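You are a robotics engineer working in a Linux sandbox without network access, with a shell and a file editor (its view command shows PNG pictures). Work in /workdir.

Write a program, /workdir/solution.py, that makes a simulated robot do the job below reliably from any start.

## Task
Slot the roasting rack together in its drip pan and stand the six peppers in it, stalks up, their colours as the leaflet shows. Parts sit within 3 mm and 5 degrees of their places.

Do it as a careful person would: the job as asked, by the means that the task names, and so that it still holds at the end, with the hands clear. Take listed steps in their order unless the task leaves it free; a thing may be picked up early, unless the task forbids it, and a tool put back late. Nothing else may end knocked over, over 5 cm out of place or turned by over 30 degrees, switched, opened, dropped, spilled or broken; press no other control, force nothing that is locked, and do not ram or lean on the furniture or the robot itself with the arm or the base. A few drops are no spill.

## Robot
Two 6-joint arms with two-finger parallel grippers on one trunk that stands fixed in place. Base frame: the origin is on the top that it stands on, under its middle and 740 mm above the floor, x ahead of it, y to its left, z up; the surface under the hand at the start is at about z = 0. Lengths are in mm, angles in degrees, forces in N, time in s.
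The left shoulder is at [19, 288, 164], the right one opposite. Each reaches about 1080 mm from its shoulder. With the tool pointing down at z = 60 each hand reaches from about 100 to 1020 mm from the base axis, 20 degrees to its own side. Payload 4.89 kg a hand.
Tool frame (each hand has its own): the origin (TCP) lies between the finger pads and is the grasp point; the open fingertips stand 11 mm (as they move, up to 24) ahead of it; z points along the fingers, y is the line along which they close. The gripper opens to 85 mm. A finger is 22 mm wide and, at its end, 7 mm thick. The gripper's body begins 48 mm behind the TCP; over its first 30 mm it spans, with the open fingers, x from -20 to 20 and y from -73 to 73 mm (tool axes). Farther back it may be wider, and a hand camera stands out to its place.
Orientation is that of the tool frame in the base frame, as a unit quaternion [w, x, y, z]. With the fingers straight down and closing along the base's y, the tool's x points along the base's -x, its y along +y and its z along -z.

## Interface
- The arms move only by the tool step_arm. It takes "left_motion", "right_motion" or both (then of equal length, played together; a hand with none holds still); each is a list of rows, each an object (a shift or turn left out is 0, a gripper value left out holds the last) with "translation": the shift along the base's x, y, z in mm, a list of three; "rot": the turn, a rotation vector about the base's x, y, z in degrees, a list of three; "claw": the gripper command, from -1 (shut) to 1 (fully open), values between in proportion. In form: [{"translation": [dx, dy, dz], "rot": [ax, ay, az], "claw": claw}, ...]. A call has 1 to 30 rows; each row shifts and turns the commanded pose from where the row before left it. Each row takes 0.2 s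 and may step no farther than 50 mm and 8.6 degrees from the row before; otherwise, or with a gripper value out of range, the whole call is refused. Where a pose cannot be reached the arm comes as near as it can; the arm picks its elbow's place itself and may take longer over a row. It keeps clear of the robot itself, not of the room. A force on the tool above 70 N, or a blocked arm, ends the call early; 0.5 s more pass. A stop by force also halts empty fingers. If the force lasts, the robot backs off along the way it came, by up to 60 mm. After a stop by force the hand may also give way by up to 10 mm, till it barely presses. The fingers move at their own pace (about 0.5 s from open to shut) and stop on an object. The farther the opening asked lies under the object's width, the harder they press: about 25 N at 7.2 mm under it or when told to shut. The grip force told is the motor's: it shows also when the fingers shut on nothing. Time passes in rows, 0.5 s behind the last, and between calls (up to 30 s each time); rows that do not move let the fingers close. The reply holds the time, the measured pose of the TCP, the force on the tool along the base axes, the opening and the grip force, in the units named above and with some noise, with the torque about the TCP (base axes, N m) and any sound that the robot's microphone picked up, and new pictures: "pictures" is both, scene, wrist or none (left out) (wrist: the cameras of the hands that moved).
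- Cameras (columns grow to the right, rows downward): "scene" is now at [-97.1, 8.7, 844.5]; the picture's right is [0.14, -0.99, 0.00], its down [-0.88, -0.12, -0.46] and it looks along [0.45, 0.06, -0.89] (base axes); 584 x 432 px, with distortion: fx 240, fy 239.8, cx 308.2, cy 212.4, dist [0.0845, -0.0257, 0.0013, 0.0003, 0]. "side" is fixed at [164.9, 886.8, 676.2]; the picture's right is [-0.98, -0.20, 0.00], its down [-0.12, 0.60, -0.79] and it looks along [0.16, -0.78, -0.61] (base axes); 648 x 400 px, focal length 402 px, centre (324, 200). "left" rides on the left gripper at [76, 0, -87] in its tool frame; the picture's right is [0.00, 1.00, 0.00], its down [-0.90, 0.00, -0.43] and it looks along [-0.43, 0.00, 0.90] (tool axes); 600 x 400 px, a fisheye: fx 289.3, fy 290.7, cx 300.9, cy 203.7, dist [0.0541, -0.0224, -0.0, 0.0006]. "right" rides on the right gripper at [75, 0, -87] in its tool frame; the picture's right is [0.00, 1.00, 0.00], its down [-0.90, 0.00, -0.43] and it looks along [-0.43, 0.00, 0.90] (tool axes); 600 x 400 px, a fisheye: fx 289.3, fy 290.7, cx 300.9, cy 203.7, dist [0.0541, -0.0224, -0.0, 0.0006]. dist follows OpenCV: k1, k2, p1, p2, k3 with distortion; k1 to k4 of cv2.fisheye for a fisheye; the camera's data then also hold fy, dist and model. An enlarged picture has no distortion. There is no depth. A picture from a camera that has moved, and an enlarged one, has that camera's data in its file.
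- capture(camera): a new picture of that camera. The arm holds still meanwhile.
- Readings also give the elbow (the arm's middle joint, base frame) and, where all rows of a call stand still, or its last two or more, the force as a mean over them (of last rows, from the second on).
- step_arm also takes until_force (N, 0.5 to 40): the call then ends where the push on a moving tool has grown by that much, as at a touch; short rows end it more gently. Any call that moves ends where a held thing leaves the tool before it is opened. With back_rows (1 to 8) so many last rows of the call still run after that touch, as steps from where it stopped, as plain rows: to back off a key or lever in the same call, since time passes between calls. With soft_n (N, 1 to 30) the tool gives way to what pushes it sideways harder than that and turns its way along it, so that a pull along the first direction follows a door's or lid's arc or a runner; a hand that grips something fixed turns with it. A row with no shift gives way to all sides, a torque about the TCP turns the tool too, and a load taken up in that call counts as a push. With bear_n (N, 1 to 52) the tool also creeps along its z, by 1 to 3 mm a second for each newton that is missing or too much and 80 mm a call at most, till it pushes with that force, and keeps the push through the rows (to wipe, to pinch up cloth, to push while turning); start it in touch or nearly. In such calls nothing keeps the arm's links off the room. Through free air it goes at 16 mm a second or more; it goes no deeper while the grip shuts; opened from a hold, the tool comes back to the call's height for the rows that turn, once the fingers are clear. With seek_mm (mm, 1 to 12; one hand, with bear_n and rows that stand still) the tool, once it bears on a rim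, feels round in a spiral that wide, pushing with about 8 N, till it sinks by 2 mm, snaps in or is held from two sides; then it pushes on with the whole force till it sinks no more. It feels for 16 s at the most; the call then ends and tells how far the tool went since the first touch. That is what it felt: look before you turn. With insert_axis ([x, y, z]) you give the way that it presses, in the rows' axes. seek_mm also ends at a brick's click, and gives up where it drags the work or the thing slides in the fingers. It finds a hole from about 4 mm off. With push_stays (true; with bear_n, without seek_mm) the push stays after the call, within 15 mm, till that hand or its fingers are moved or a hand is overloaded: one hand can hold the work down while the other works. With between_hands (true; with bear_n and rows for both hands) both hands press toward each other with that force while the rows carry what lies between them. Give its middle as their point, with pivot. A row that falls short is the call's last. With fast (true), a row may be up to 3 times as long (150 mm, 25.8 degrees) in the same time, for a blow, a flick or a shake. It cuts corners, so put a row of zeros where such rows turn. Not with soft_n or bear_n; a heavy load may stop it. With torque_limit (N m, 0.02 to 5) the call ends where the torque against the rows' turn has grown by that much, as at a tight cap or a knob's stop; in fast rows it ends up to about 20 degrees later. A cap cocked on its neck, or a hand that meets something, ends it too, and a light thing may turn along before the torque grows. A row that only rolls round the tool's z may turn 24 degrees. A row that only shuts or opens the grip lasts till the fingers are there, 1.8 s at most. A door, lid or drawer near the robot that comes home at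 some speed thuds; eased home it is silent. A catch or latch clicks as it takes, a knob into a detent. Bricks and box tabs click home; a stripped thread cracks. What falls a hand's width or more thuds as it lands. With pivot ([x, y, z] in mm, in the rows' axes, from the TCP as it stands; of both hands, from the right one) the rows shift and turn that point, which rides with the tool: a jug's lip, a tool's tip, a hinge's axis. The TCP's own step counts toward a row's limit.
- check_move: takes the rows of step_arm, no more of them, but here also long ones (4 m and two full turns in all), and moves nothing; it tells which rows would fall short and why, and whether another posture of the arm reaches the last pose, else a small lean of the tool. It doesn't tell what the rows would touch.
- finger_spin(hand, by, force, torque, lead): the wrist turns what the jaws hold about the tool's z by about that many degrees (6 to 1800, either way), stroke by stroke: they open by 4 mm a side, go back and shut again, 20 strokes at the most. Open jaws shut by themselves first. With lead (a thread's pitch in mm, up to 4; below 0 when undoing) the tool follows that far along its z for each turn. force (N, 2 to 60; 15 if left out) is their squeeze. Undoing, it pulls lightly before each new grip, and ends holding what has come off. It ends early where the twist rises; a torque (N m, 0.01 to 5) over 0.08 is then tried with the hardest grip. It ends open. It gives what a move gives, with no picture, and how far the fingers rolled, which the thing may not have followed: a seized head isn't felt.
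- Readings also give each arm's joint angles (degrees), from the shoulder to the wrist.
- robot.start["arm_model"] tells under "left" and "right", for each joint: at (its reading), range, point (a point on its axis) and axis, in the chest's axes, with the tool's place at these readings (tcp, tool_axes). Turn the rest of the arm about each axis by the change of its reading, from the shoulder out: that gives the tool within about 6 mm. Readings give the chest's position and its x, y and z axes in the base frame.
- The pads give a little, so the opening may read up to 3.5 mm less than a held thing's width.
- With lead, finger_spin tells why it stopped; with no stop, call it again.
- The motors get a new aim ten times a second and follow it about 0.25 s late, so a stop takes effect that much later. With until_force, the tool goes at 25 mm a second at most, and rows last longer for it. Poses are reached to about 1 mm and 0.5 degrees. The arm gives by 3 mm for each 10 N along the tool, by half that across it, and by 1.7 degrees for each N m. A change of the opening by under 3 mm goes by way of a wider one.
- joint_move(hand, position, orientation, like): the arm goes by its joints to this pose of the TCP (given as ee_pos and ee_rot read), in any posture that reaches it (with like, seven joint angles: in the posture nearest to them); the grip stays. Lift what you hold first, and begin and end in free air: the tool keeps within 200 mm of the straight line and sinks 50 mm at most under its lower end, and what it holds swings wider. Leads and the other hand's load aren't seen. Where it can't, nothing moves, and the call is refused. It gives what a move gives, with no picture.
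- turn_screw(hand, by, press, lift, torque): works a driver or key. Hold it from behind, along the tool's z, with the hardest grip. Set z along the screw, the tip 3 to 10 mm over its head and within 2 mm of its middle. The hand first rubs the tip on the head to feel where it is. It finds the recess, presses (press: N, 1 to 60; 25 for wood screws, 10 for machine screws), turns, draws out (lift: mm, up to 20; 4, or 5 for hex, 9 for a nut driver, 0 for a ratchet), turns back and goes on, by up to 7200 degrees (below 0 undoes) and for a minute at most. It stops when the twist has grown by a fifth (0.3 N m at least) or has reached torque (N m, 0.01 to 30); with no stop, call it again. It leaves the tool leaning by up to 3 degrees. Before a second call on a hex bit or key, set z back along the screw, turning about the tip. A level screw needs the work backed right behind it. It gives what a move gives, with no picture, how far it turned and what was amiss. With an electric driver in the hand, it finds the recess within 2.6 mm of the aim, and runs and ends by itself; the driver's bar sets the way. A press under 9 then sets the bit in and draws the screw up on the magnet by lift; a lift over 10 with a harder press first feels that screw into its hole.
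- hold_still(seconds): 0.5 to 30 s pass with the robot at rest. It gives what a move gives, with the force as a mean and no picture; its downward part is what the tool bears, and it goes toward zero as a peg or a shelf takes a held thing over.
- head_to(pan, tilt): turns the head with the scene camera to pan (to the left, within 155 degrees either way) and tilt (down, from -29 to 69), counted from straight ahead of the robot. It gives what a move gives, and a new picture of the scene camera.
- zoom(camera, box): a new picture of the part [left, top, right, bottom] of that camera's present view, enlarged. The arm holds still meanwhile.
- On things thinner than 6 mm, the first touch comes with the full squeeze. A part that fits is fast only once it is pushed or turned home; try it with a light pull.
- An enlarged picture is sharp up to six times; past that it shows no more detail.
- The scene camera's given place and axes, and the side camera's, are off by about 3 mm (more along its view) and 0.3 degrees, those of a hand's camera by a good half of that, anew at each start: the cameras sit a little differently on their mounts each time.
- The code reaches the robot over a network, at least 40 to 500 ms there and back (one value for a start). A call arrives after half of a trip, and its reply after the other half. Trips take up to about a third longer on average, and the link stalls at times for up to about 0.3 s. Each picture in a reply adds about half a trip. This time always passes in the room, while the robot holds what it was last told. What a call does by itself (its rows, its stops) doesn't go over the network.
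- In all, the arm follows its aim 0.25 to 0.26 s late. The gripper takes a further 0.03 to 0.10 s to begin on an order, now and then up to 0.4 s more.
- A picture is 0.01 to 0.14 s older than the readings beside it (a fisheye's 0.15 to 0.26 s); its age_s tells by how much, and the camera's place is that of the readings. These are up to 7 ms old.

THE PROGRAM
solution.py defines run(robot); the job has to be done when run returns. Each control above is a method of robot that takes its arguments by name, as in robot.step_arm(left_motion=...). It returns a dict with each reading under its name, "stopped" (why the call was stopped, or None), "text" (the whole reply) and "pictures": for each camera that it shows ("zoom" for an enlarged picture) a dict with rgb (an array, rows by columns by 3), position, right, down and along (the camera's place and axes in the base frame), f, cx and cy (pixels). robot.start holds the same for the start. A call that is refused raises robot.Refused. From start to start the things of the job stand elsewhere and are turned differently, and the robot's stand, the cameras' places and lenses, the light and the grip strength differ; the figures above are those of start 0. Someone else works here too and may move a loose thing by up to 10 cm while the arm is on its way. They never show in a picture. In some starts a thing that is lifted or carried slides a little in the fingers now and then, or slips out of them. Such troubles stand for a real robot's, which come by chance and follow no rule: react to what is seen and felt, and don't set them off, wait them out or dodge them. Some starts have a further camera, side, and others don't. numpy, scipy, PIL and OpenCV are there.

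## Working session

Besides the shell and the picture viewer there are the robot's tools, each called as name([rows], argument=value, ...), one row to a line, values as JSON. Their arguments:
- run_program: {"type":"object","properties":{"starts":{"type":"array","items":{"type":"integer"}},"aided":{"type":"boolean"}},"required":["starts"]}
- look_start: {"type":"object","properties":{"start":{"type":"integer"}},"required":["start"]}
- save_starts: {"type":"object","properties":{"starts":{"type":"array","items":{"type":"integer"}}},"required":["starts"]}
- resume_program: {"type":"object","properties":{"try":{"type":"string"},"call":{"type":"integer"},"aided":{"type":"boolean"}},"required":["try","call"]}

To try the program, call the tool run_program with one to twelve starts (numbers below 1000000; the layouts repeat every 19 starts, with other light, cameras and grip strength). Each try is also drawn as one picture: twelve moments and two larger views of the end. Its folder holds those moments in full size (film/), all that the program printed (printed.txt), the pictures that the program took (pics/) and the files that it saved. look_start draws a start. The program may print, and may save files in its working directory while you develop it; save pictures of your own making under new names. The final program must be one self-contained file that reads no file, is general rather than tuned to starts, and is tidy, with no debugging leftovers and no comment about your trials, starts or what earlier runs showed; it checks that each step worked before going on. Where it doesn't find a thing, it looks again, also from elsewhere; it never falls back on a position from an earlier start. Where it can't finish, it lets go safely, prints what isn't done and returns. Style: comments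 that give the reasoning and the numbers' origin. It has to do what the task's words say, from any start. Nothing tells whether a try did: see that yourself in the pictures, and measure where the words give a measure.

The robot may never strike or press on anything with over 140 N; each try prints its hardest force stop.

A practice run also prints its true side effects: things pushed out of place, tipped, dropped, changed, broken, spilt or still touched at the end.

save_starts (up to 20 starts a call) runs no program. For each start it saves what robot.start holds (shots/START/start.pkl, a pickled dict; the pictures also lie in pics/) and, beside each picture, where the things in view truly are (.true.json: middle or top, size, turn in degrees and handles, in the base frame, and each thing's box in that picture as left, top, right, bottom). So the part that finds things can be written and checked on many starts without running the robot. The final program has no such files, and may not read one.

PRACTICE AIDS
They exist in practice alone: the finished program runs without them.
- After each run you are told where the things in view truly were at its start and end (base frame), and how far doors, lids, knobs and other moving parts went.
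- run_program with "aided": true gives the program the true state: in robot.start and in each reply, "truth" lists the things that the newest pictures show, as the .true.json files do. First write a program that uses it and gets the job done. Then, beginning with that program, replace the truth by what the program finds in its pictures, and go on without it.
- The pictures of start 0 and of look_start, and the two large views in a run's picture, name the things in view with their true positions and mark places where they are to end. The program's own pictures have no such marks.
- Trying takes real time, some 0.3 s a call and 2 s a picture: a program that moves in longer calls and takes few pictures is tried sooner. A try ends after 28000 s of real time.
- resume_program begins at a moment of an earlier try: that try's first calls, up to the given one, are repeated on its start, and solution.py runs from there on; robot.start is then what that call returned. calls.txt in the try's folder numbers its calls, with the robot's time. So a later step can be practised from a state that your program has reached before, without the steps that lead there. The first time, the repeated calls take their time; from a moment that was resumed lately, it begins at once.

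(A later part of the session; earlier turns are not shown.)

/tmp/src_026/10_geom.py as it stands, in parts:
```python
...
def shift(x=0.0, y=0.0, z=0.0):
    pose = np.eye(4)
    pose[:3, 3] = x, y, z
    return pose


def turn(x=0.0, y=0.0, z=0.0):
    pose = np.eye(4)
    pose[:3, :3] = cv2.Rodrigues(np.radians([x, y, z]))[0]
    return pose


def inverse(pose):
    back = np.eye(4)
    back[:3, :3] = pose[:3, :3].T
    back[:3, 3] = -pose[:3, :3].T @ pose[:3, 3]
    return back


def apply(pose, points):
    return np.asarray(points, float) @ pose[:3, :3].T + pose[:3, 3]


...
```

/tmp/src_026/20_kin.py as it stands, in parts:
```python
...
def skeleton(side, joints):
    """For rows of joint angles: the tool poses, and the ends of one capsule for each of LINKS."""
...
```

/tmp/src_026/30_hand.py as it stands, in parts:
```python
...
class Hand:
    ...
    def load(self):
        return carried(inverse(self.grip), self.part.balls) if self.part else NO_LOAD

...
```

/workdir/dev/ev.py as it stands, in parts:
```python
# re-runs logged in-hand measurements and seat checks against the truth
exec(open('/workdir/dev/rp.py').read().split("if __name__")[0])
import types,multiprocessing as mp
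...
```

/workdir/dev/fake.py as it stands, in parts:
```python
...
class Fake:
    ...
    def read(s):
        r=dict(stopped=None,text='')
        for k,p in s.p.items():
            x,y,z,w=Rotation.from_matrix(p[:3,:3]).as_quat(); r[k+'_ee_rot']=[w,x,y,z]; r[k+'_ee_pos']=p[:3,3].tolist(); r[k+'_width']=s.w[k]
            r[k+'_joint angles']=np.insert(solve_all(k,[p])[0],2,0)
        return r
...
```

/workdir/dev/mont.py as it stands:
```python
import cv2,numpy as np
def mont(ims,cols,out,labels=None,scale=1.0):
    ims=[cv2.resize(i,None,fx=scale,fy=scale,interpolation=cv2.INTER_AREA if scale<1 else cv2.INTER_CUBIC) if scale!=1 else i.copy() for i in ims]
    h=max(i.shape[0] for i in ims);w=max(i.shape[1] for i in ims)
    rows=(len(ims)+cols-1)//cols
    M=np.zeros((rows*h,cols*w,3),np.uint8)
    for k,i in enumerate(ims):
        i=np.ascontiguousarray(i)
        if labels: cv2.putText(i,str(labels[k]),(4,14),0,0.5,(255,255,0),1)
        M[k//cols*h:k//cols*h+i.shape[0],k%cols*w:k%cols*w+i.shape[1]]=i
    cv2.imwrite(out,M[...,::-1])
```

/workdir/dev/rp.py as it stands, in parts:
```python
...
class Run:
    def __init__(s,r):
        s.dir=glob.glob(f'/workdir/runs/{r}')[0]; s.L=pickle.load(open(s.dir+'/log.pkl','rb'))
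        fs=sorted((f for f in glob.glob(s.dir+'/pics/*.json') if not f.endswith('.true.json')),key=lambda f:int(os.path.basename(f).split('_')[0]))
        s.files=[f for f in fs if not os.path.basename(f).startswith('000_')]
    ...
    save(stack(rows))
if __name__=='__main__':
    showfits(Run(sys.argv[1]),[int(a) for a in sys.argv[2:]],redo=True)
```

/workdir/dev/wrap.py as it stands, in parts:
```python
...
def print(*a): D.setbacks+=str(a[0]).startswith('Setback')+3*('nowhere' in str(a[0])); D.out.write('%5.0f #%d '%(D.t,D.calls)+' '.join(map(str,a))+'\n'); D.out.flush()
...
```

run_program(starts=[127,128,132,139,145,142,137,138,149,144], aided=true)

```text
start 127: the program ran to its end; ended at 1229 s after 569 calls; force stops 0; side effects: none; picture: runs/026_start127/film.png
truly, at the start (base frame, mm): drip pan middle [308.0, 165.0, 13.0], turned -96.0 degrees; rack end middle [290.0, -10.0, 51.0], turned 0.0 degrees; rack rail middle [190.0, 455.0, 26.0], turned -90.0 degrees; rack end middle [290.0, -57.0, 51.0], turned 0.0 degrees; rack rail middle [238.0, 455.0, 26.0], turned -90.0 degrees; holed plate middle [340.0, 455.0, 24.0], turned -90.0 degrees; red pepper middle [348.0, -173.0, 24.0], turned -4.0 degrees; yellow pepper middle [232.0, -120.0, 24.0], turned 4.0 degrees; green pepper middle [232.0, -226.0, 24.0], turned 3.0 degrees; green pepper middle [348.0, -120.0, 24.0], turned -175.0 degrees; yellow pepper middle [348.0, -226.0, 24.0], turned 178.0 degrees; red pepper middle [232.0, -173.0, 24.0], turned 174.0 degrees; roasting rack leaflet middle [559.0, 207.0, 133.0], turned -91.0 degrees; blue dish cloth middle [281.0, -372.0, 19.0]; pepper board middle [290.0, -125.0, 12.0], turned -90.0 degrees
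truly, at the end (base frame, mm): drip pan middle [308.0, 165.0, 13.0], turned -96.0 degrees; rack end middle [297.0, 70.0, 46.0], turned -6.0 degrees; rack rail middle [253.0, 171.0, 49.0], turned -96.0 degrees; rack end middle [318.0, 259.0, 46.0], turned -6.0 degrees; rack rail middle [361.0, 159.0, 49.0], turned -97.0 degrees; holed plate middle [306.0, 165.0, 79.0], turned -96.0 degrees; red pepper middle [281.0, 224.0, 67.0], turned -180.0 degrees; yellow pepper middle [274.0, 169.0, 67.0], turned 43.0 degrees; green pepper middle [344.0, 217.0, 67.0], turned 120.0 degrees; green pepper middle [268.0, 113.0, 67.0], turned 81.0 degrees; yellow pepper middle [338.0, 161.0, 67.0], turned -101.0 degrees; red pepper middle [332.0, 106.0, 67.0], turned 119.0 degrees

start 128: the program ran to its end; ended at 1086 s after 567 calls; force stops 0; side effects: none; picture: runs/026_start128/film.png
truly, at the start (base frame, mm): drip pan middle [272.0, 178.0, 13.0], turned -23.0 degrees; rack end middle [284.0, -8.0, 51.0], turned 1.0 degrees; rack rail middle [192.0, 464.0, 26.0], turned -93.0 degrees; rack end middle [285.0, -55.0, 51.0], turned 1.0 degrees; rack rail middle [240.0, 461.0, 26.0], turned -93.0 degrees; holed plate middle [342.0, 456.0, 24.0], turned -93.0 degrees; red pepper middle [346.0, -170.0, 24.0], turned -3.0 degrees; yellow pepper middle [229.0, -120.0, 24.0], turned 5.0 degrees; green pepper middle [231.0, -226.0, 24.0], turned 4.0 degrees; green pepper middle [345.0, -117.0, 24.0], turned -174.0 degrees; yellow pepper middle [347.0, -223.0, 24.0], turned 179.0 degrees; red pepper middle [230.0, -173.0, 24.0], turned 175.0 degrees; roasting rack leaflet middle [548.0, 145.0, 133.0], turned -93.0 degrees; blue dish cloth middle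 [281.0, -372.0, 19.0]; pepper board middle [287.0, -123.0, 12.0], turned -89.0 degrees; rack board middle [292.0, 458.0, 11.0], turned -93.0 degrees
truly, at the end (base frame, mm): drip pan middle [272.0, 178.0, 13.0], turned -23.0 degrees; rack end middle [359.0, 141.0, 46.0], turned 67.0 degrees; rack rail middle [251.0, 129.0, 49.0], turned -23.0 degrees; rack end middle [185.0, 216.0, 46.0], turned 67.0 degrees; rack rail middle [293.0, 228.0, 49.0], turned -23.0 degrees; holed plate middle [272.0, 178.0, 79.0], turned -23.0 degrees; red pepper middle [336.0, 186.0, 67.0], turned 81.0 degrees; yellow pepper middle [285.0, 208.0, 67.0], turned -138.0 degrees; green pepper middle [311.0, 127.0, 67.0], turned 77.0 degrees; green pepper middle [233.0, 229.0, 67.0], turned 101.0 degrees; yellow pepper middle [260.0, 149.0, 67.0], turned 102.0 degrees; red pepper middle [208.0, 170.0, 67.0], turned 101.0 degrees

start 132: the program ran to its end; ended at 1186 s after 609 calls; force stops 0; side effects: none; picture: runs/026_start132/film.png
truly, at the start (base frame, mm): drip pan middle [237.0, 188.0, 13.0], turned -180.0 degrees; rack end middle [290.0, -10.0, 51.0], turned 0.0 degrees; rack rail middle [186.0, 459.0, 26.0], turned -87.0 degrees; rack end middle [290.0, -57.0, 51.0], turned 0.0 degrees; rack rail middle [234.0, 461.0, 26.0], turned -87.0 degrees; holed plate middle [391.0, 507.0, 24.0], turned 174.0 degrees; red pepper middle [348.0, -173.0, 24.0], turned -4.0 degrees; yellow pepper middle [232.0, -120.0, 24.0], turned 4.0 degrees; green pepper middle [232.0, -226.0, 24.0], turned 3.0 degrees; green pepper middle [348.0, -120.0, 24.0], turned -175.0 degrees; yellow pepper middle [348.0, -226.0, 24.0], turned 178.0 degrees; red pepper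 middle [232.0, -173.0, 24.0], turned 174.0 degrees; roasting rack leaflet middle [540.0, 172.0, 133.0], turned -87.0 degrees; pepper board middle [290.0, -125.0, 12.0], turned -90.0 degrees; rack board middle [286.0, 464.0, 11.0], turned -87.0 degrees; blue dish cloth middle [281.0, -372.0, 19.0]
truly, at the end (base frame, mm): drip pan middle [237.0, 187.0, 13.0], turned -180.0 degrees; rack end middle [142.0, 186.0, 46.0], turned 90.0 degrees; rack rail middle [237.0, 132.0, 49.0], turned 0.0 degrees; rack end middle [332.0, 187.0, 46.0], turned 90.0 degrees; rack rail middle [237.0, 240.0, 49.0], turned 0.0 degrees; holed plate middle [237.0, 186.0, 79.0], turned 0.0 degrees; red pepper middle [293.0, 218.0, 67.0], turned 102.0 degrees; yellow pepper middle [237.0, 218.0, 67.0], turned -89.0 degrees; green pepper middle [293.0, 154.0, 67.0], turned 106.0 degrees; green pepper middle [181.0, 218.0, 67.0], turned 83.0 degrees; yellow pepper middle [237.0, 154.0, 67.0], turned 106.0 degrees; red pepper middle [181.0, 154.0, 67.0], turned 139.0 degrees

start 139: the program ran to its end; ended at 1074 s after 542 calls; force stops 0; side effects: none; picture: runs/026_start139/film.png
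truly, at the start (base frame, mm): drip pan middle [208.0, 109.0, 13.0], turned -5.0 degrees; rack end middle [290.0, -60.0, 51.0], turned 0.0 degrees; rack rail middle [198.0, 409.0, 26.0], turned -86.0 degrees; rack end middle [290.0, -107.0, 51.0], turned 0.0 degrees; rack rail middle [245.0, 412.0, 26.0], turned -86.0 degrees; holed plate middle [347.0, 419.0, 24.0], turned -86.0 degrees; red pepper middle [348.0, -223.0, 24.0], turned -4.0 degrees; yellow pepper middle [232.0, -170.0, 24.0], turned 4.0 degrees; green pepper middle [232.0, -276.0, 24.0], turned 3.0 degrees; green pepper middle [348.0, -170.0, 24.0], turned -175.0 degrees; yellow pepper middle [348.0, -276.0, 24.0], turned 178.0 degrees; red pepper middle [232.0, -223.0, 24.0], turned 174.0 degrees; roasting rack leaflet middle [547.0, 135.0, 133.0], turned -91.0 degrees; blue dish cloth middle [281.0, -422.0, 19.0]
truly, at the end (base frame, mm): drip pan middle [208.0, 109.0, 13.0], turned -5.0 degrees; rack end middle [303.0, 100.0, 46.0], turned 85.0 degrees; rack rail middle [203.0, 55.0, 49.0], turned -6.0 degrees; rack end middle [114.0, 118.0, 46.0], turned 85.0 degrees; rack rail middle [214.0, 163.0, 49.0], turned 174.0 degrees; holed plate middle [208.0, 110.0, 79.0], turned -5.0 degrees; red pepper middle [149.0, 83.0, 67.0], turned 160.0 degrees; yellow pepper middle [211.0, 141.0, 67.0], turned -140.0 degrees; green pepper middle [155.0, 147.0, 67.0], turned 80.0 degrees; green pepper middle [261.0, 72.0, 67.0], turned 79.0 degrees; yellow pepper middle [205.0, 78.0, 67.0], turned 119.0 degrees; red pepper middle [267.0, 136.0, 67.0], turned 120.0 degrees

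start 145: the program ran to its end; ended at 1315 s after 660 calls; force stops 0; side effects: none; picture: runs/026_start145/film.png
truly, at the start (base frame, mm): drip pan middle [96.0, 186.0, 13.0], turned -160.0 degrees; rack end middle [290.0, -10.0, 51.0], turned 0.0 degrees; rack rail middle [190.0, 455.0, 26.0], turned -90.0 degrees; rack end middle [290.0, -57.0, 51.0], turned 0.0 degrees; rack rail middle [238.0, 455.0, 26.0], turned -90.0 degrees; holed plate middle [413.0, 465.0, 24.0], turned 177.0 degrees; red pepper middle [348.0, -173.0, 24.0], turned -4.0 degrees; yellow pepper middle [232.0, -120.0, 24.0], turned 4.0 degrees; green pepper middle [232.0, -226.0, 24.0], turned 3.0 degrees; green pepper middle [348.0, -120.0, 24.0], turned -175.0 degrees; yellow pepper middle [348.0, -226.0, 24.0], turned 178.0 degrees; red pepper middle [232.0, -173.0, 24.0], turned 174.0 degrees; roasting rack leaflet middle [531.0, 154.0, 133.0], turned -90.0 degrees; pepper board middle [290.0, -125.0, 12.0], turned -90.0 degrees; rack board middle [290.0, 455.0, 11.0], turned -90.0 degrees; blue dish cloth middle [281.0, -372.0, 19.0]
truly, at the end (base frame, mm): drip pan middle [96.0, 185.0, 13.0], turned -160.0 degrees; rack end middle [6.0, 153.0, 46.0], turned 110.0 degrees; rack rail middle [114.0, 134.0, 49.0], turned 20.0 degrees; rack end middle [185.0, 217.0, 46.0], turned 110.0 degrees; rack rail middle [78.0, 235.0, 49.0], turned 20.0 degrees; holed plate middle [95.0, 184.0, 79.0], turned 20.0 degrees; red pepper middle [53.0, 135.0, 67.0], turned 161.0 degrees; yellow pepper middle [85.0, 214.0, 67.0], turned 18.0 degrees; green pepper middle [159.0, 173.0, 67.0], turned 103.0 degrees; green pepper middle [32.0, 195.0, 67.0], turned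 20.0 degrees; yellow pepper middle [106.0, 154.0, 67.0], turned 119.0 degrees; red pepper middle [137.0, 233.0, 67.0], turned 120.0 degrees

start 142: the program ran to its end; ended at 1179 s after 508 calls; force stops 0; side effects: none; picture: runs/026_start142/film.png
truly, at the start (base frame, mm): drip pan middle [254.0, 182.0, 13.0], turned 164.0 degrees; rack end middle [340.0, -10.0, 51.0], turned 0.0 degrees; rack rail middle [240.0, 455.0, 26.0], turned -90.0 degrees; rack end middle [340.0, -57.0, 51.0], turned 0.0 degrees; rack rail middle [288.0, 455.0, 26.0], turned -90.0 degrees; holed plate middle [396.0, 462.0, 24.0], turned 78.0 degrees; red pepper middle [398.0, -173.0, 24.0], turned -4.0 degrees; yellow pepper middle [282.0, -120.0, 24.0], turned 4.0 degrees; green pepper middle [282.0, -226.0, 24.0], turned 3.0 degrees; green pepper middle [398.0, -120.0, 24.0], turned -175.0 degrees; yellow pepper middle [398.0, -226.0, 24.0], turned 178.0 degrees; red pepper middle [282.0, -173.0, 24.0], turned 174.0 degrees; roasting rack leaflet middle [609.0, 190.0, 133.0], turned -92.0 degrees; blue dish cloth middle [331.0, -372.0, 19.0]; pepper board middle [340.0, -125.0, 12.0], turned -90.0 degrees; rack board middle [340.0, 455.0, 11.0], turned -90.0 degrees
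truly, at the end (base frame, mm): drip pan middle [254.0, 182.0, 13.0], turned 164.0 degrees; rack end middle [345.0, 154.0, 46.0], turned 74.0 degrees; rack rail middle [269.0, 233.0, 49.0], turned -16.0 degrees; rack end middle [163.0, 208.0, 46.0], turned 73.0 degrees; rack rail middle [239.0, 130.0, 49.0], turned -16.0 degrees; holed plate middle [253.0, 181.0, 79.0], turned 164.0 degrees; red pepper middle [191.0, 166.0, 67.0], turned 59.0 degrees; yellow pepper middle [244.0, 150.0, 67.0], turned 99.0 degrees; green pepper middle [298.0, 134.0, 67.0], turned 104.0 degrees; green pepper middle [209.0, 227.0, 67.0], turned 99.0 degrees; yellow pepper middle [263.0, 212.0, 67.0], turned -142.0 degrees; red pepper middle [316.0, 196.0, 67.0], turned 120.0 degrees

start 137: the program ran to its end; ended at 1142 s after 562 calls; force stops 0; side effects: none; picture: runs/026_start137/film.png
truly, at the start (base frame, mm): drip pan middle [313.0, 168.0, 13.0], turned 99.0 degrees; rack end middle [288.0, -13.0, 51.0], turned 1.0 degrees; rack rail middle [190.0, 455.0, 26.0], turned -90.0 degrees; rack end middle [289.0, -60.0, 51.0], turned 1.0 degrees; rack rail middle [238.0, 455.0, 26.0], turned -90.0 degrees; holed plate middle [340.0, 455.0, 24.0], turned -90.0 degrees; red pepper middle [349.0, -175.0, 24.0], turned -3.0 degrees; yellow pepper middle [232.0, -124.0, 24.0], turned 5.0 degrees; green pepper middle [234.0, -230.0, 24.0], turned 4.0 degrees; green pepper middle [348.0, -122.0, 24.0], turned -174.0 degrees; yellow pepper middle [350.0, -228.0, 24.0], turned 179.0 degrees; red pepper middle [233.0, -177.0, 24.0], turned 175.0 degrees; roasting rack leaflet middle [560.0, 152.0, 133.0], turned -90.0 degrees; pepper board middle [290.0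, -128.0, 12.0], turned -89.0 degrees
truly, at the end (base frame, mm): drip pan middle [313.0, 168.0, 13.0], turned 99.0 degrees; rack end middle [297.0, 262.0, 46.0], turned 9.0 degrees; rack rail middle [260.0, 160.0, 49.0], turned -81.0 degrees; rack end middle [329.0, 74.0, 46.0], turned 9.0 degrees; rack rail middle [366.0, 177.0, 49.0], turned -81.0 degrees; holed plate middle [313.0, 168.0, 79.0], turned -80.0 degrees; red pepper middle [273.0, 218.0, 67.0], turned 62.0 degrees; yellow pepper middle [345.0, 173.0, 67.0], turned -139.0 degrees; green pepper middle [291.0, 107.0, 67.0], turned 103.0 degrees; green pepper middle [336.0, 228.0, 67.0], turned -142.0 degrees; yellow pepper middle [282.0, 162.0, 67.0], turned 35.0 degrees; red pepper middle [354.0, 118.0, 67.0], turned 100.0 degrees

start 138: the program ran to its end; ended at 1156 s after 568 calls; force stops 0; side effects: none; picture: runs/026_start138/film.png
truly, at the start (base frame, mm): drip pan middle [248.0, 156.0, 13.0], turned 93.0 degrees; rack end middle [290.0, -10.0, 51.0], turned 0.0 degrees; rack rail middle [196.0, 459.0, 26.0], turned -88.0 degrees; rack end middle [290.0, -57.0, 51.0], turned 0.0 degrees; rack rail middle [244.0, 461.0, 26.0], turned -88.0 degrees; holed plate middle [346.0, 464.0, 24.0], turned -88.0 degrees; red pepper middle [348.0, -173.0, 24.0], turned -4.0 degrees; yellow pepper middle [232.0, -120.0, 24.0], turned 4.0 degrees; green pepper middle [232.0, -226.0, 24.0], turned 3.0 degrees; green pepper middle [348.0, -120.0, 24.0], turned -175.0 degrees; yellow pepper middle [348.0, -226.0, 24.0], turned 178.0 degrees; red pepper middle [232.0, -173.0, 24.0], turned 174.0 degrees; roasting rack leaflet middle [542.0, 183.0, 133.0], turned -90.0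 degrees; pepper board middle [290.0, -125.0, 12.0], turned -90.0 degrees; blue dish cloth middle [281.0, -372.0, 19.0]; rack board middle [296.0, 463.0, 11.0], turned -88.0 degrees
truly, at the end (base frame, mm): drip pan middle [248.0, 156.0, 13.0], turned 93.0 degrees; rack end middle [242.0, 251.0, 46.0], turned -177.0 degrees; rack rail middle [193.0, 153.0, 49.0], turned -87.0 degrees; rack end middle [252.0, 61.0, 46.0], turned 3.0 degrees; rack rail middle [301.0, 159.0, 49.0], turned -87.0 degrees; holed plate middle [246.0, 156.0, 79.0], turned -87.0 degrees; red pepper middle [211.0, 210.0, 67.0], turned -168.0 degrees; yellow pepper middle [214.0, 154.0, 67.0], turned 13.0 degrees; green pepper middle [217.0, 98.0, 67.0], turned 96.0 degrees; green pepper middle [275.0, 213.0, 67.0], turned 122.0 degrees; yellow pepper middle [278.0, 157.0, 67.0], turned 102.0 degrees; red pepper middle [281.0, 102.0, 67.0], turned 103.0 degrees

start 149: the program ran to its end; ended at 1147 s after 526 calls; force stops 0; side effects: none; picture: runs/026_start149/film.png
truly, at the start (base frame, mm): drip pan middle [262.0, 178.0, 13.0], turned 89.0 degrees; rack end middle [290.0, -10.0, 51.0], turned 0.0 degrees; rack rail middle [192.0, 461.0, 26.0], turned -91.0 degrees; rack end middle [290.0, -57.0, 51.0], turned 0.0 degrees; rack rail middle [240.0, 461.0, 26.0], turned -91.0 degrees; holed plate middle [342.0, 460.0, 24.0], turned -91.0 degrees; red pepper middle [348.0, -173.0, 24.0], turned -4.0 degrees; yellow pepper middle [232.0, -120.0, 24.0], turned 4.0 degrees; green pepper middle [232.0, -226.0, 24.0], turned 3.0 degrees; green pepper middle [348.0, -120.0, 24.0], turned -175.0 degrees; yellow pepper middle [348.0, -226.0, 24.0], turned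 178.0 degrees; red pepper middle [232.0, -173.0, 24.0], turned 174.0 degrees; roasting rack leaflet middle [559.0, 178.0, 133.0], turned -88.0 degrees; rack board middle [292.0, 460.0, 11.0], turned -91.0 degrees; pepper board middle [290.0, -125.0, 12.0], turned -90.0 degrees; blue dish cloth middle [281.0, -372.0, 19.0]
truly, at the end (base frame, mm): drip pan middle [262.0, 178.0, 13.0], turned 89.0 degrees; rack end middle [261.0, 83.0, 46.0], turned -1.0 degrees; rack rail middle [208.0, 179.0, 49.0], turned -91.0 degrees; rack end middle [263.0, 273.0, 46.0], turned -1.0 degrees; rack rail middle [315.0, 178.0, 49.0], turned -91.0 degrees; holed plate middle [261.0, 178.0, 79.0], turned -91.0 degrees; red pepper middle [230.0, 234.0, 67.0], turned -160.0 degrees; yellow pepper middle [229.0, 179.0, 67.0], turned 19.0 degrees; green pepper middle [229.0, 123.0, 67.0], turned 99.0 degrees; green pepper middle [294.0, 234.0, 67.0], turned 180.0 degrees; yellow pepper middle [293.0, 178.0, 67.0], turned -119.0 degrees; red pepper middle [293.0, 122.0, 67.0], turned 119.0 degrees

start 144: the program ran to its end; ended at 1199 s after 564 calls; force stops 0; side effects: none; picture: runs/026_start144/film.png
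truly, at the start (base frame, mm): drip pan middle [297.0, 114.0, 13.0], turned 104.0 degrees; rack end middle [291.0, -65.0, 51.0], turned -1.0 degrees; rack rail middle [186.0, 417.0, 26.0], turned -92.0 degrees; rack end middle [290.0, -112.0, 51.0], turned -1.0 degrees; rack rail middle [234.0, 415.0, 26.0], turned -92.0 degrees; holed plate middle [336.0, 410.0, 24.0], turned -92.0 degrees; red pepper middle [346.0, -229.0, 24.0], turned -5.0 degrees; yellow pepper middle [231.0, -174.0, 24.0], turned 3.0 degrees; green pepper middle [229.0, -280.0, 24.0], turned 2.0 degrees; green pepper middle [347.0, -176.0, 24.0], turned -176.0 degrees; yellow pepper middle [346.0, -282.0, 24.0], turned 177.0 degrees; red pepper middle [230.0, -227.0, 24.0], turned 173.0 degrees; roasting rack leaflet middle [532.0, 116.0, 133.0], turned -90.0 degrees; pepper board middle [289.0, -180.0, 12.0], turned -91.0 degrees; blue dish cloth middle [281.0, -422.0, 19.0]
truly, at the end (base frame, mm): drip pan middle [297.0, 114.0, 13.0], turned 104.0 degrees; rack end middle [319.0, 22.0, 46.0], turned 14.0 degrees; rack rail middle [244.0, 101.0, 49.0], turned 104.0 degrees; rack end middle [274.0, 206.0, 46.0], turned 14.0 degrees; rack rail middle [349.0, 127.0, 49.0], turned -76.0 degrees; holed plate middle [297.0, 114.0, 79.0], turned -76.0 degrees; red pepper middle [252.0, 161.0, 67.0], turned 59.0 degrees; yellow pepper middle [328.0, 122.0, 67.0], turned -121.0 degrees; green pepper middle [315.0, 176.0, 67.0], turned -139.0 degrees; green pepper middle [279.0, 52.0, 67.0], turned 121.0 degrees; yellow pepper middle [266.0, 106.0, 67.0], turned 40.0 degrees; red pepper middle [341.0, 67.0, 67.0], turned 40.0 degrees
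```

```bash
cd /workdir; cat dev/sum.sh; for d in runs/026_*; do echo == $d; grep -a -E 'Setback|STOP|SOUND|EARLY|CRASH|CHECK|NO VIEW|nowhere|Not in|last look|FINAL|accept.*False' $d/log.txt | cut -c1-260; done; cut -c1-260 /tmp/sim.txt | grep -E '<|FAIL|Trace'; wc -l /tmp/sim.txt
```

```text
#!/bin/bash
# summary of a batch
for d in /workdir/runs/$1_start*; do echo "== $(basename $d) $(tail -1 $d/log.txt)"; grep "Setback\|FINAL\|CRASH\|Error\|SOUND\|STOP\|CHECK\|Not in\|last look\|nowhere" $d/log.txt | sed -E 's/end\[[^]]*\]\/0 |rail\[[^]]*\]\/0 |hole\[[^]]*\]\/0 //g; s/  +/ /g' | cut -c1-${2:-170}; done
== runs/026_start127
  952 #438  ==> accept yellow pepper False
  952 #438 Setback: the yellow pepper is not seen to sit in its place.
 1229 #569 FINAL end[96 -1 46]/0 rail[  0 -55  49]/0 end[-95   0  46]/0 rail[ 0 53 49]/0 hole[ 0 -2 79]/0 red [-56 -33  67]/1 yell[  0 -34  67]/1 gree[-55  30  67]/0 gree[ 56 -34  67]/1 yell[ 1 30 67]/4 red [56 30 67]/1
== runs/026_start128
 1086 #567 FINAL end[95  0 46]/0 rail[  0 -53  49]/0 end[-95   1  46]/0 rail[ 0 54 49]/0 hole[ 0  0 79]/0 red [56 32 67]/1 yell[ 0 33 67]/0 gree[ 56 -32  67]/1 gree[-56  32  67]/1 yell[  0 -31  67]/1 red [-56 -32  67]/0
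== runs/026_start132
  748 #372  ==> accept yellow pepper False
  748 #372 Setback: the yellow pepper is not seen to sit in its place.
  824 #412  ==> accept yellow pepper False
 1186 #609 FINAL end[95  1 46]/0 rail[ 0 55 49]/0 end[-95   0  46]/0 rail[  0 -53  49]/0 hole[ 0  1 79]/0 red [-56 -31  67]/0 yell[  0 -31  67]/2 gree[-56  33  67]/1 gree[ 56 -31  67]/0 yell[ 0 33 67]/1 red [56 33 67]/1
== runs/026_start137
 1142 #562 FINAL end[95  1 46]/0 rail[ 0 54 49]/0 end[-95  -1  46]/0 rail[  1 -54  49]/0 hole[ 0  0 79]/0 red [56 32 67]/1 yell[  0 -32  67]/0 gree[-57  31  67]/1 gree[ 56 -32  67]/1 yell[-1 32 67]/3 red [-56 -33  67]/1
== runs/026_start138
  938 #461    CHECK right hand would fall short: row 25 (row 25: the arm would meet the robot's body; short by 4.0 mm and 6.0 degrees; another posture of the arm reaches the last pose)
 1156 #568 FINAL end[95  1 46]/0 rail[ 0 55 49]/0 end[-95   1  46]/0 rail[  0 -53  49]/0 hole[ 0  2 79]/0 red [56 34 67]/0 yell[ 0 34 67]/1 gree[-56  34  67]/1 gree[ 56 -30  67]/0 yell[ -1 -30  67]/0 red [-56 -30  67]/1
== runs/026_start139
 1074 #542 FINAL end[95 -1 46]/0 rail[  0 -54  49]/0 end[-94   1  46]/0 rail[ 1 54 49]/0 hole[ 0  1 79]/0 red [-57 -31  67]/0 yell[ 0 32 67]/0 gree[-56  33  67]/1 gree[ 56 -32  67]/0 yell[  0 -31  67]/1 red [56 32 67]/1
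== runs/026_start142
 1178 #508 FINAL end[-95   2  46]/0 rail[  0 -53  49]/0 end[95  0 46]/0 rail[ 0 54 49]/0 hole[ 1  1 79]/0 red [56 33 67]/1 yell[ 1 34 67]/1 gree[-56  34  67]/1 gree[ 56 -31  67]/0 yell[  0 -31  67]/1 red [-56 -31  67]/0
== runs/026_start144
 1199 #564 FINAL end[-95   1  46]/0 rail[ 0 55 49]/0 end[95  0 46]/0 rail[  0 -54  49]/0 hole[ 0  0 79]/0 red [56 32 67]/1 yell[  0 -32  67]/1 gree[ 56 -32  67]/1 gree[-56  32  67]/0 yell[ 0 32 67]/1 red [-56 -31  67]/0
== runs/026_start145
 1070 #531 Setback: the green pepper has slid too far to be seated from here.
 1212 #608  ==> accept yellow pepper False
 1302 #657 A last look does not confirm that one rail still sits in its place.
 1315 #660 FINAL end[96 -1 46]/0 rail[ 1 54 49]/0 end[-95   0  46]/0 rail[  0 -53  49]/0 hole[ 1  1 79]/0 red [58 32 67]/1 yell[  0 -31  67]/1 gree[-55  33  67]/2 gree[ 57 -31  67]/2 yell[ 1 33 67]/1 red [-55 -31  67]/1
== runs/026_start149
 1146 #526 FINAL end[-95  -1  46]/0 rail[ 0 54 49]/0 end[95  1 46]/0 rail[  1 -53  49]/0 hole[ 0  1 79]/0 red [55 33 67]/1 yell[ 0 33 67]/1 gree[-56  32  67]/1 gree[ 57 -31  67]/1 yell[  1 -31  67]/1 red [-55 -32  67]/1
23 /tmp/sim.txt
```

```bash
cd /workdir; awk '$2>="#420" && $2<="#480"' runs/026_start127/log.txt | cut -c1-190; grep -a 'sits.*pepper' runs/026_start127/log.txt | tail -6| cut -c1-190; echo; awk '$2>="#355" && $2<="#440"' runs/026_start132/log.txt | cut -c1-190
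```

```text
  930 #424      fit175(1) measure yellow pepper s0.64 n109 moved[-0.6  0.1 -0.2] 1.1deg err[-1.0 -0.6 -0.6] yaw0.0 lean1.5/1
  945 #432      creep False [-0.6  0.4 -0.4] [-0.2 -0.1 -0.1]
  945 #432    lower True height 6.7 w=31.4
  952 #438      fit176 follow_pan pan s0.56 n859 moved[-1.3  0.1  0.0] err[-1.0  0.3 -0.5] yaw-0.7 lean0.0/0
  952 #438      fit178 sits yellow pepper s0.70 n28 moved[ 0.1 -0.2 -0.1] err[ 0.8  0.4 -0.1] yaw0.0 lean0.7/4
  952 #438  ==> accept yellow pepper False
  952 #438 Setback: the yellow pepper is not seen to sit in its place.
  962 #442   locate yellow pepper
  998 #457      fit181 locate yellow pepper s0.71 n108 moved[-1.0 -0.4 -6.6] err[0.5 0.5 0.0] yaw0.0 lean2.7/4
  998 #457      fit182 locate yellow pepper s0.72 n107 moved[-0.2  0.1 -0.2] err[ 0.6  0.6 -0.2] yaw0.0 lean2.4/4
 1028 #469      fit193 locate yellow pepper s0.69 n109 moved[-0.8 -0.3  0.3] err[-0.3  0.3  0.2] yaw0.0 lean5.4/4
 1028 #469   board rack board err[0.8 0.1 0.5] yaw0.0 lean0.0/0
 1028 #469   board pepper board err[-0.3  0.8 -0.5] yaw0.0 lean0.0/0
 1028 #469   located yellow pepper True err[-0.3  0.3  0.2] yaw0.0 lean5.4/4
 1218 #566      fit220 sits yellow pepper s0.66 n101 moved[-0.0  0.1 -0.2] err[ 1.2  0.1 -0.2] yaw0.0 lean0.9/1
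 1218 #566      fit221 sits red pepper s0.73 n98 moved[-0.2 -0.0 -0.1] err[ 0.6  0.6 -0.1] yaw0.0 lean0.6/1
 1218 #566      fit222 sits green pepper s0.68 n100 moved[-0.2 -0.0 -0.5] err[ 1.1  0.1 -0.5] yaw0.0 lean0.9/0
 1218 #566      fit223 sits yellow pepper s0.68 n111 moved[-0.2 -0.1 -0.5] err[ 0.5  0.5 -0.5] yaw0.0 lean2.0/4
 1218 #566      fit224 sits red pepper s0.75 n109 moved[-0.2  0.2 -0.4] err[ 0.0  0.2 -0.4] yaw0.0 lean0.9/1
 1218 #566      fit225 sits green pepper s0.74 n98 moved[ 0.1  0.1 -0.3] err[ 0.7  0.5 -0.3] yaw0.0 lean0.4/1

  730 #358      fit165(1) measure yellow pepper s0.68 n94 moved[-0.6 -0.2 -0.9] 0.5deg err[-1.3 -0.1  0.1] yaw0.0 lean0.6/0
  742 #366      creep False [-0.3 -1.2  0.6] [-0.3 -0.2  0.0]
  742 #366    lower True height 7.5 w=31.1
  748 #372      fit166 follow_pan pan s0.65 n1116 moved[ 0.5 -2.6  0.0] err[-1.1 -0.8 -0.5] yaw0.0 lean0.0/0
  748 #372      fit168 sits yellow pepper s0.78 n72 moved[-0.1  0.1  0.0] err[-1.2  0.3  0.0] yaw0.0 lean3.4/5
  748 #372  ==> accept yellow pepper False
  748 #372 Setback: the yellow pepper is not seen to sit in its place.
  751 #373   locate yellow pepper
  773 #387      fit173 locate yellow pepper s0.72 n104 moved[ 1.8 -1.2 -7.7] err[-0.0  0.3 -0.2] yaw0.0 lean4.8/5
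  773 #387      fit174 locate yellow pepper s0.72 n102 moved[ 1.2 -0.4 -0.4] err[ 0.1 -0.2 -0.4] yaw0.0 lean6.2/5
  802 #400      fit186 locate yellow pepper s0.64 n107 moved[-1.6 -0.6  0.5] err[-1.5 -0.8  0.1] yaw0.0 lean6.9/5
  802 #400   board rack board err[-0.4 -0.5  0.5] yaw0.5 lean0.0/0
  802 #400   board pepper board err[-0.9  1.4 -0.5] yaw-0.1 lean0.0/0
  802 #400   located yellow pepper True err[-1.5 -0.8  0.1] yaw0.0 lean6.9/5
  824 #412      fit191 sits yellow pepper s0.62 n99 moved[-0.2  0.1  0.1] err[-1.3  0.3  0.1] yaw0.0 lean3.2/5
  824 #412  ==> accept yellow pepper False
  831 #414  take yellow pepper right cost 0 at [235.5 217.2  67.1] tip [-4.2  0.0 59.8] dir [-7.1  0.0 -7.1]  cpu 216
  838 #419      fit192 take yellow pepper s0.71 n96 moved[-0.3  0.4  1.6] !!err[-1.8 -0.4  1.8] yaw0.0 lean5.1/5
  845 #423      creep False [-0.2 -1.3  1.2] [-0.2 -0.0 -0.1]
  846 #424    gripped w=30.7
  848 #425  insert right yellow pepper
  865 #434      fit195(1) measure yellow pepper s0.64 n95 moved[-2.3  0.5 -1.7] 1.6deg err[-0.5  0.6  0.9] yaw0.0 lean1.6/2
```

```bash
cd /workdir; awk '$2>="#515" && $2<="#680"' runs/026_start145/log.txt | cut -c1-170; pgrep -fa sim.py | head -3; tail -3 /tmp/sim.txt | cut -c1-200
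```

```text
   90 #53   calibrated 5 [5, 5] err[-0.3  0.2 -0.5] yaw-0.5 lean0.0/0
 1044 #516      fit186 take green pepper s0.61 n120 moved[-0.3  0.1  0.1] err[-0.4  1.0 -0.1] yaw1.4 lean83.1/84
 1051 #520      creep False [-0.2  0.6 -0.1] [-0.2 -0.0 -0.1]
 1052 #521    gripped w=32.0
 1054 #522  insert left green pepper
 1070 #531      fit189(1) measure green pepper s0.72 n77 moved[0.2 0.7 0.2] 4.0deg err[-1.0  0.4  0.2] yaw0.0 lean3.6/3
 1070 #531 Setback: the green pepper has slid too far to be seated from here.
 1075 #533  insert left green pepper
 1091 #543      fit192(1) measure green pepper s0.74 n94 moved[-0.0  0.2  0.1] 0.5deg err[-0.3  0.7  0.9] yaw0.0 lean0.3/1
 1103 #551      creep False [-0.0 -0.1  0.2] [ 0.1  0.1 -0.0]
 1103 #551    lower True height 7.2 w=31.9
 1109 #557      fit195 sits green pepper s0.77 n68 moved[ 0.1 -0.3  0.5] err[-0.7  0.8  0.5] yaw0.0 lean3.1/2
 1109 #557  ==> accept green pepper True
 1109 #557  inspect
 1136 #571      fit196 follow_pan pan s0.54 n1882 moved[ 1.0 -1.4  0.0] err[-0.3 -0.9 -0.5] yaw-0.6 lean0.0/0
 1136 #571      fit198 sits end s0.64 n161 moved[ 0.3  0.6 -0.5] err[ 0.4  0.1 -0.5] yaw-0.3 lean0.3/0
 1136 #571      fit199 sits end s0.65 n162 moved[ 0.1  0.9 -1.0] err[ 0.4 -0.4 -1.0] yaw-0.5 lean0.2/0
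 1136 #571      fit200 sits rail s0.77 n35 moved[ 0.4 -0.5 -0.7] err[ 0.1 -0.5 -0.7] yaw-0.1 lean1.1/0
 1136 #571      fit201 sits rail s0.81 n68 moved[ 0.3  0.5 -0.6] err[-0.0 -0.4 -0.6] yaw-0.5 lean0.4/0
 1136 #571      fit202 sits plate s0.75 n630 moved[-0.1 -0.2  0.2] err[-0.4 -0.0  0.2] yaw-0.6 lean0.1/0
 1136 #571      fit203 sits yellow pepper s0.72 n98 moved[-0.3 -0.2  0.2] err[-0.2  0.1  0.2] yaw0.0 lean3.6/5
 1136 #571      fit204 sits green pepper s0.76 n95 moved[-0.1 -0.2  0.3] err[0.2 0.5 0.3] yaw0.0 lean0.8/2
 1136 #571      fit205 sits red pepper s0.69 n106 moved[ 0.1 -0.1  0.2] err[-0.4  0.2  0.2] yaw0.0 lean1.2/1
 1136 #571      fit206 sits red pepper s0.70 n97 moved[-0.2 -0.1 -0.3] err[-0.3 -0.2 -0.3] yaw0.0 lean1.1/1
 1136 #571      fit207 sits yellow pepper s0.73 n113 moved[ 0.0 -0.0  0.2] err[ 0.3 -0.1  0.2] yaw0.0 lean0.8/1
 1136 #571      fit208 sits green pepper s0.71 n104 moved[-0.0 -0.1  0.1] err[ 0.1 -0.5  0.1] yaw0.0 lean1.6/2
 1136 #571   locate yellow pepper
 1164 #583      fit209 locate yellow pepper s0.80 n105 moved[ 0.1 -0.8  0.3] err[ 0.2 -0.5  0.3] yaw0.0 lean5.6/5
 1164 #583      fit210 locate yellow pepper s0.80 n105 moved[ 0.1 -0.8  0.3] err[ 0.2 -0.5  0.3] yaw0.0 lean5.6/5
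 1192 #596      fit219 locate yellow pepper s0.72 n103 moved[-0.9  0.2  0.4] err[-0.7 -0.3  0.6] yaw0.0 lean6.1/5
 1192 #596   board rack board err[-0.8 -0.5  0.5] yaw0.1 lean0.0/0
 1192 #596   board pepper board err[-1.5  1.5 -0.5] yaw-0.1 lean0.0/0
 1192 #596   located yellow pepper True err[-0.7 -0.3  0.6] yaw0.0 lean6.1/5
 1212 #608      fit224 sits yellow pepper s0.71 n96 moved[-0.3 -0.1  0.3] err[-0.2  0.2  0.3] yaw0.0 lean3.8/5
 1212 #608  ==> accept yellow pepper False
 1223 #610  take yellow pepper right cost 0 at [ 84.3 213.7  67.6] tip [-4.2  0.0 59.8] dir [-7.1  0.0 -7.1]  cpu 288
 1233 #615      fit225 take yellow pepper s0.80 n90 moved[-0.3 -0.5  0.5] err[-1.0 -0.8  1.1] yaw0.0 lean6.5/5
 1240 #619      creep False [-0.1 -0.3  0.0] [ 0.1 -0.0  0.0]
 1241 #620    gripped w=32.3
 1243 #621  insert right yellow pepper
 1252 #629      fit228(1) measure yellow pepper s0.66 n96 moved[ 0.5  0.7 -1.0] 2.1deg err[-0.1 -0.2  0.0] yaw0.0 lean1.9/2
 1265 #637      creep False [-0.1  0.0 -0.2] [ 0.3 -0.1 -0.1]
 1265 #637    lower True height 6.9 w=32.3
 1270 #643      fit231 sits yellow pepper s0.80 n73 moved[-0.0 -0.2 -0.4] err[-0.0  0.1 -0.4] yaw0.0 lean1.0/1
 1270 #643  ==> accept yellow pepper True
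 1270 #643  inspect
 1302 #657      fit234 sits end s0.66 n156 moved[ 0.4  0.8 -1.0] err[ 0.5  0.3 -1.0] yaw-0.5 lean0.0/0
 1302 #657      fit235 sits end s0.73 n156 moved[ 0.3  0.7 -1.0] err[ 0.5 -0.5 -1.0] yaw-0.5 lean0.4/0
 1302 #657      fit236 sits rail s0.67 n17 moved[ 0.3  0.1 -1.1] err[-0.0  0.2 -1.1] yaw-0.5 lean0.3/0
 1302 #657      fit237 sits rail s0.77 n87 moved[ 1.0  0.4 -0.2] err[ 0.6 -0.4 -0.2] yaw-0.6 lean0.1/0
 1302 #657      fit238 sits plate s0.78 n624 moved[-0.1 -0.0  0.2] err[0.6 0.0 0.2] yaw-0.5 lean0.1/0
 1302 #657      fit239 sits green pepper s0.71 n102 moved[-0.2 -0.2 -0.0] err[ 0.0  0.4 -0.0] yaw0.0 lean0.8/2
 1302 #657      fit240 sits red pepper s0.67 n104 moved[-0.1 -0.0 -0.1] err[ 0.5  0.3 -0.1] yaw0.0 lean1.0/1
 1302 #657      fit241 sits red pepper s0.76 n94 moved[-0.1 -0.1 -0.5] err[ 0.7 -0.2 -0.5] yaw0.0 lean0.1/1
 1302 #657      fit242 sits yellow pepper s0.71 n111 moved[-0.0  0.1  0.3] err[ 0.3 -0.0  0.3] yaw0.0 lean1.1/1
 1302 #657      fit243 sits green pepper s0.73 n99 moved[-0.0 -0.1 -0.0] err[ 0.1 -0.5 -0.0] yaw0.0 lean1.3/2
 1302 #657      fit244 sits yellow pepper s0.67 n103 moved[-0.1 -0.2 -0.2] err[-0.1  0.1 -0.2] yaw0.0 lean1.1/1
 1302 #657 A last look does not confirm that one rail still sits in its place.
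 1315 #659 The rack is built and the peppers stand in it.
 1315 #660 FINAL end[96 -1 46]/0 rail[ 1 54 49]/0 end[-95   0  46]/0 rail[  0 -53  49]/0 hole[ 1  1 79]/0 red [58 32 67]/1 yell[  0 -31  67]/1 gree[-55  33  67]/2 gree[ 5
 1315 #660 cpu 308
start125 |e Tr0 Ir |e Tr0 Ir |r Tr17 Ir |r Tl65 Hl@[300 300 140] Tr15 Ir |p Tr0 Ir park -12 gap 47 plate in r/l housing cpu 67
start125f |e Tr0 Ir |e Tr0 Ir |r Tr17 Ir |r Tl65 Hl@[300 300 140] Tr15 Ir |p Tr0 Ir park -12 gap 47 plate in r/l housing cpu 80
start126 |e Tl0 Il |e Tr0 Ir |r Tr37 Ir |r Tl61 Hl@[380 400 140] Tr8 Ir |p Tl0 Il park 48 gap 16 rail in l/l housing cpu 74
```

```bash
cd /workdir; cat > /tmp/pt.py <<'E'
exec(open('/workdir/dev/rp.py').read().split("if __name__")[0])
import re
for d in [d for p in sys.argv[1:] for d in sorted(glob.glob('/workdir/runs/'+p))]:
    L=pickle.load(open(d+'/log.pkl','rb')); lines=open(d+'/log.txt').read().split('\n'); out=[]
    for i,l in enumerate(lines):
        m=re.match(r' *\d+ #(\d+) +lower True height (\S+) w=(3\d\.\d)',l)
        if not m: continue
        c=int(m[1]); mv=[x for x in L['moves'] if x[0]==c][0]; side=mv[2]; q=np.delete(mv[9] if side=='left' else mv[10],2); tool=skeleton(side,q)[0][0]; tool[:3,3]=mv[5]
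        before=[p for p in L['pics'] if p['call']<c][-2:]; after=[p for p in L['pics'] if p['call']>c][:2]
        def get(ps):
            T={}
            for p in ps:
                for t in p['truth']: T[(t['name'],)+tuple(np.round(t['centre']))]=t
            return list(T.values())
        B,A=get(before),get(after)
        pb,pa=[[t for t in X if t['name']=='drip pan'][0] for X in(B,A)]
        F=inverse(shift(*pa['centre'][:2])@turn(z=pa['yaw'])); tp=F@tool; c0=apply(tp,[0,0,16])
        st=lambda X:{tuple((apply(F,t['centre'])[:2]/[56,32]).round().astype(int)):t for t in X if 'pepper' in t['name'] and 'board' not in t['name'] and 60<t['centre'][2]<75}
        b,a=st(B),st(A); new=[k for k in a if k not in b]
        k=tuple((c0[:2]/[56,32]).round().astype(int))
        if k not in a: continue
        sg=np.sign(k[1]); z=tp[:3,2]*[sg,sg,1]
        az=np.degrees(np.arctan2(-z[1],-z[0])); sl=np.degrees(np.arccos(-z[2]))
        off=(c0[:2]-np.array(k)*[56,32])*sg
        nb=' '.join('nb%d>%d'%(b[j]['tilt'],a[j]['tilt']) for j in b if j in a and j!=k and abs(a[j]['tilt']-b[j]['tilt'])>1)
        f=[x[7] for x in L['moves'] if c<=x[0]<=c+3]
        print(os.path.basename(d)[:3],d[-3:],c,side[0],'x%+d'%(k[0]*sg),'az%4.0f sl%2.0f'%(az,sl),'off',off.round(1),'tilt',a[k]['tilt'],'pan%.1f'%np.linalg.norm(np.subtract(pa['centre'],pb['centre'])),nb,'F',[round(float(np.linalg.norm(x)),1) for x in f])
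E
python3 /tmp/pt.py '026_*' '020_*' > /tmp/pt.txt; wc -l /tmp/pt.txt; awk '{for(i=1;i<=NF;i++) if($i=="tilt") print $5,$(i+1)}' /tmp/pt.txt | sort | uniq -c; grep -E 'x\+0' /tmp/pt.txt | sort -k6,7 | cut -c1-130;  grep -E 'nb|tilt [3-9]' /tmp/pt.txt | grep -v 'x+0'
```

```text
132 /tmp/pt.txt
      8 x+0 0
     25 x+0 1
      7 x+0 2
      2 x+0 3
      1 x+0 4
      3 x+0 5
     13 x+1 0
     29 x+1 1
      1 x+1 2
      8 x-1 0
     30 x-1 1
      5 x-1 2
020 113 418 l x+0 az   0 sl45 off [-2.2  2.4] tilt 3 pan2.2  F [1.0, 1.4, 1.4, 1.2]
026 132 366 l x+0 az   1 sl44 off [-1.5  0.7] tilt 5 pan1.0  F [0.9, 2.7, 3.2, 0.9]
026 132 442 r x+0 az   1 sl44 off [ 0.4 -0.5] tilt 2 pan0.0  F [1.5, 3.6, 3.8, 1.3]
026 138 437 l x+0 az   7 sl60 off [-0.6  0.9] tilt 0 pan0.0  F [1.2, 1.8, 2.8, 0.9]
020 114 354 l x+0 az  28 sl59 off [-0.6 -3.1] tilt 0 pan0.0  F [0.7, 0.9, 0.7, 1.0]
020 120 306 r x+0 az  46 sl46 off [1.3 0.9] tilt 2 pan0.0  F [1.2, 1.3, 0.6, 0.6]
026 139 341 l x+0 az  46 sl46 off [0.4 0.7] tilt 0 pan0.0  F [0.6, 0.3, 0.5, 0.2]
026 142 340 l x+0 az  54 sl44 off [ 0.9 -1.2] tilt 1 pan0.0  F [0.8, 1.2, 0.2, 0.5]
020 104 395 l x+0 az  55 sl45 off [ 0.1 -0.9] tilt 2 pan0.0  F [0.9, 0.7, 1.0, 0.9]
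020 124 338 l x+0 az  57 sl45 off [-1.   0.7] tilt 0 pan0.0  F [0.5, 0.6, 0.6, 0.2]
020 116 347 r x+0 az  58 sl45 off [-0.6  0.2] tilt 1 pan0.0  F [0.8, 0.6, 0.8, 1.5]
026 128 367 l x+0 az  63 sl45 off [0.1 0.3] tilt 0 pan0.0  F [0.2, 0.7, 0.8, 0.8]
020 109 385 l x+0 az  64 sl45 off [-2.5  1.4] tilt 2 pan0.0  F [0.6, 0.5, 1.1, 1.0]
020 119 344 r x+0 az  68 sl46 off [-0.3 -0.4] tilt 1 pan0.0  F [0.4, 1.2, 0.7, 0.6]
026 145 637 r x+0 az -99 sl44 off [-0.6 -0.7] tilt 1 pan0.0  F [0.5, 0.8, 1.2, 0.6]
020 126 418 l x+0 az 100 sl76 off [0.3 2.2] tilt 1 pan0.0  F [0.7, 1.1, 0.9, 0.4]
026 145 503 l x+0 az 100 sl75 off [0.1 1. ] tilt 1 pan0.0  F [1.3, 0.8, 0.7, 0.7]
026 138 328 l x+0 az 109 sl44 off [ 0.2 -0. ] tilt 1 pan0.0  F [1.1, 0.5, 1.2, 1.0]
026 149 322 l x+0 az 113 sl46 off [-0.7  0.7] tilt 1 pan0.0  F [1.0, 0.7, 0.6, 0.9]
020 125 365 l x+0 az 115 sl60 off [0.9 0.1] tilt 1 pan0.0  F [0.9, 1.0, 0.7, 0.4]
020 104 432 l x+0 az 116 sl46 off [0.5 0.9] tilt 2 pan0.0  F [0.6, 0.9, 0.4, 0.6]
026 142 411 l x+0 az 116 sl46 off [0.1 2. ] tilt 1 pan0.0  F [1.8, 0.3, 0.9, 1.1]
026 144 438 l x+0 az 116 sl60 off [1.  1.1] tilt 1 pan0.0  F [1.0, 1.1, 0.2, 1.2]
020 124 374 l x+0 az 117 sl76 off [-0.3 -0.2] tilt 1 pan0.0  F [1.1, 1.0, 1.5, 0.9]
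026 132 548 l x+0 az 120 sl74 off [ 1.5 -1.4] tilt 1 pan0.0  F [0.6, 0.2, 0.5, 0.6]
026 137 327 l x+0 az 120 sl45 off [0.2 0.5] tilt 0 pan0.0  F [0.5, 1.0, 0.7, 0.5]
020 113 453 l x+0 az 121 sl76 off [-0.1  0.8] tilt 1 pan0.0  F [1.0, 1.7, 0.7, 0.6]
020 118 367 l x+0 az 121 sl44 off [0.  0.2] tilt 1 pan0.0  F [1.2, 0.3, 0.9, 0.4]
020 118 404 l x+0 az 121 sl60 off [-0.6  1.1] tilt 0 pan0.0  F [0.7, 0.4, 1.4, 0.7]
026 137 435 l x+0 az 121 sl60 off [-1.1  2.1] tilt 3 pan0.0  F [1.1, 0.6, 0.2, 1.0]
020 109 421 l x+0 az 123 sl75 off [ 0.5 -0.2] tilt 2 pan0.0  F [1.4, 0.4, 0.2, 0.5]
020 117 324 l x+0 az 123 sl44 off [-1.8 -1.5] tilt 1 pan0.0  F [0.8, 0.4, 1.0, 0.5]
026 128 508 l x+0 az 123 sl75 off [-0.4 -0.7] tilt 1 pan0.0  F [0.6, 1.0, 1.7, 0.6]
020 120 342 l x+0 az 125 sl75 off [-0.3 -0.1] tilt 1 pan0.0  F [0.7, 1.2, 0.8, 0.6]
026 139 412 l x+0 az 125 sl76 off [-0.6  0.2] tilt 1 pan0.0  F [1.3, 0.7, 0.4, 0.7]
020 117 360 l x+0 az 127 sl45 off [2.5 0.9] tilt 0 pan0.0  F [3.4, 1.0, 0.4, 0.7]
020 114 318 l x+0 az 131 sl45 off [-0.7  2.4] tilt 1 pan0.0  F [0.5, 0.7, 0.6, 1.4]
026 144 328 l x+0 az 135 sl45 off [-1.   1.1] tilt 1 pan0.0  F [1.2, 0.6, 0.6, 0.9]
020 116 383 l x+0 az 136 sl61 off [-0.1  0.8] tilt 1 pan0.0  F [1.0, 1.1, 0.7, 0.3]
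020 125 328 l x+0 az 136 sl45 off [-0.9 -0.2] tilt 1 pan0.0  F [0.7, 0.4, 0.9, 0.8]
026 127 322 l x+0 az 138 sl45 off [-0.4  0.3] tilt 1 pan0.0  F [1.0, 0.3, 1.0, 1.0]
020 119 383 l x+0 az 147 sl61 off [-0.3  1.7] tilt 2 pan0.0  F [0.7, 0.7, 0.6, 1.2]
026 149 395 l x+0 az 151 sl74 off [1.3 0.2] tilt 1 pan0.0  F [1.1, 0.8, 0.8, 0.8]
026 127 432 l x+0 az 175 sl61 off [-0.4  0.5] tilt 4 pan0.0  F [0.6, 1.3, 2.8, 0.7]
020 126 382 l x+0 az 179 sl45 off [1.  1.1] tilt 5 pan1.0  F [0.4, 0.3, 2.4, 0.5]
026 145 326 l x+0 az-180 sl44 off [-0.8  2.9] tilt 5 pan1.0  F [0.6, 1.0, 2.4, 1.1]
```

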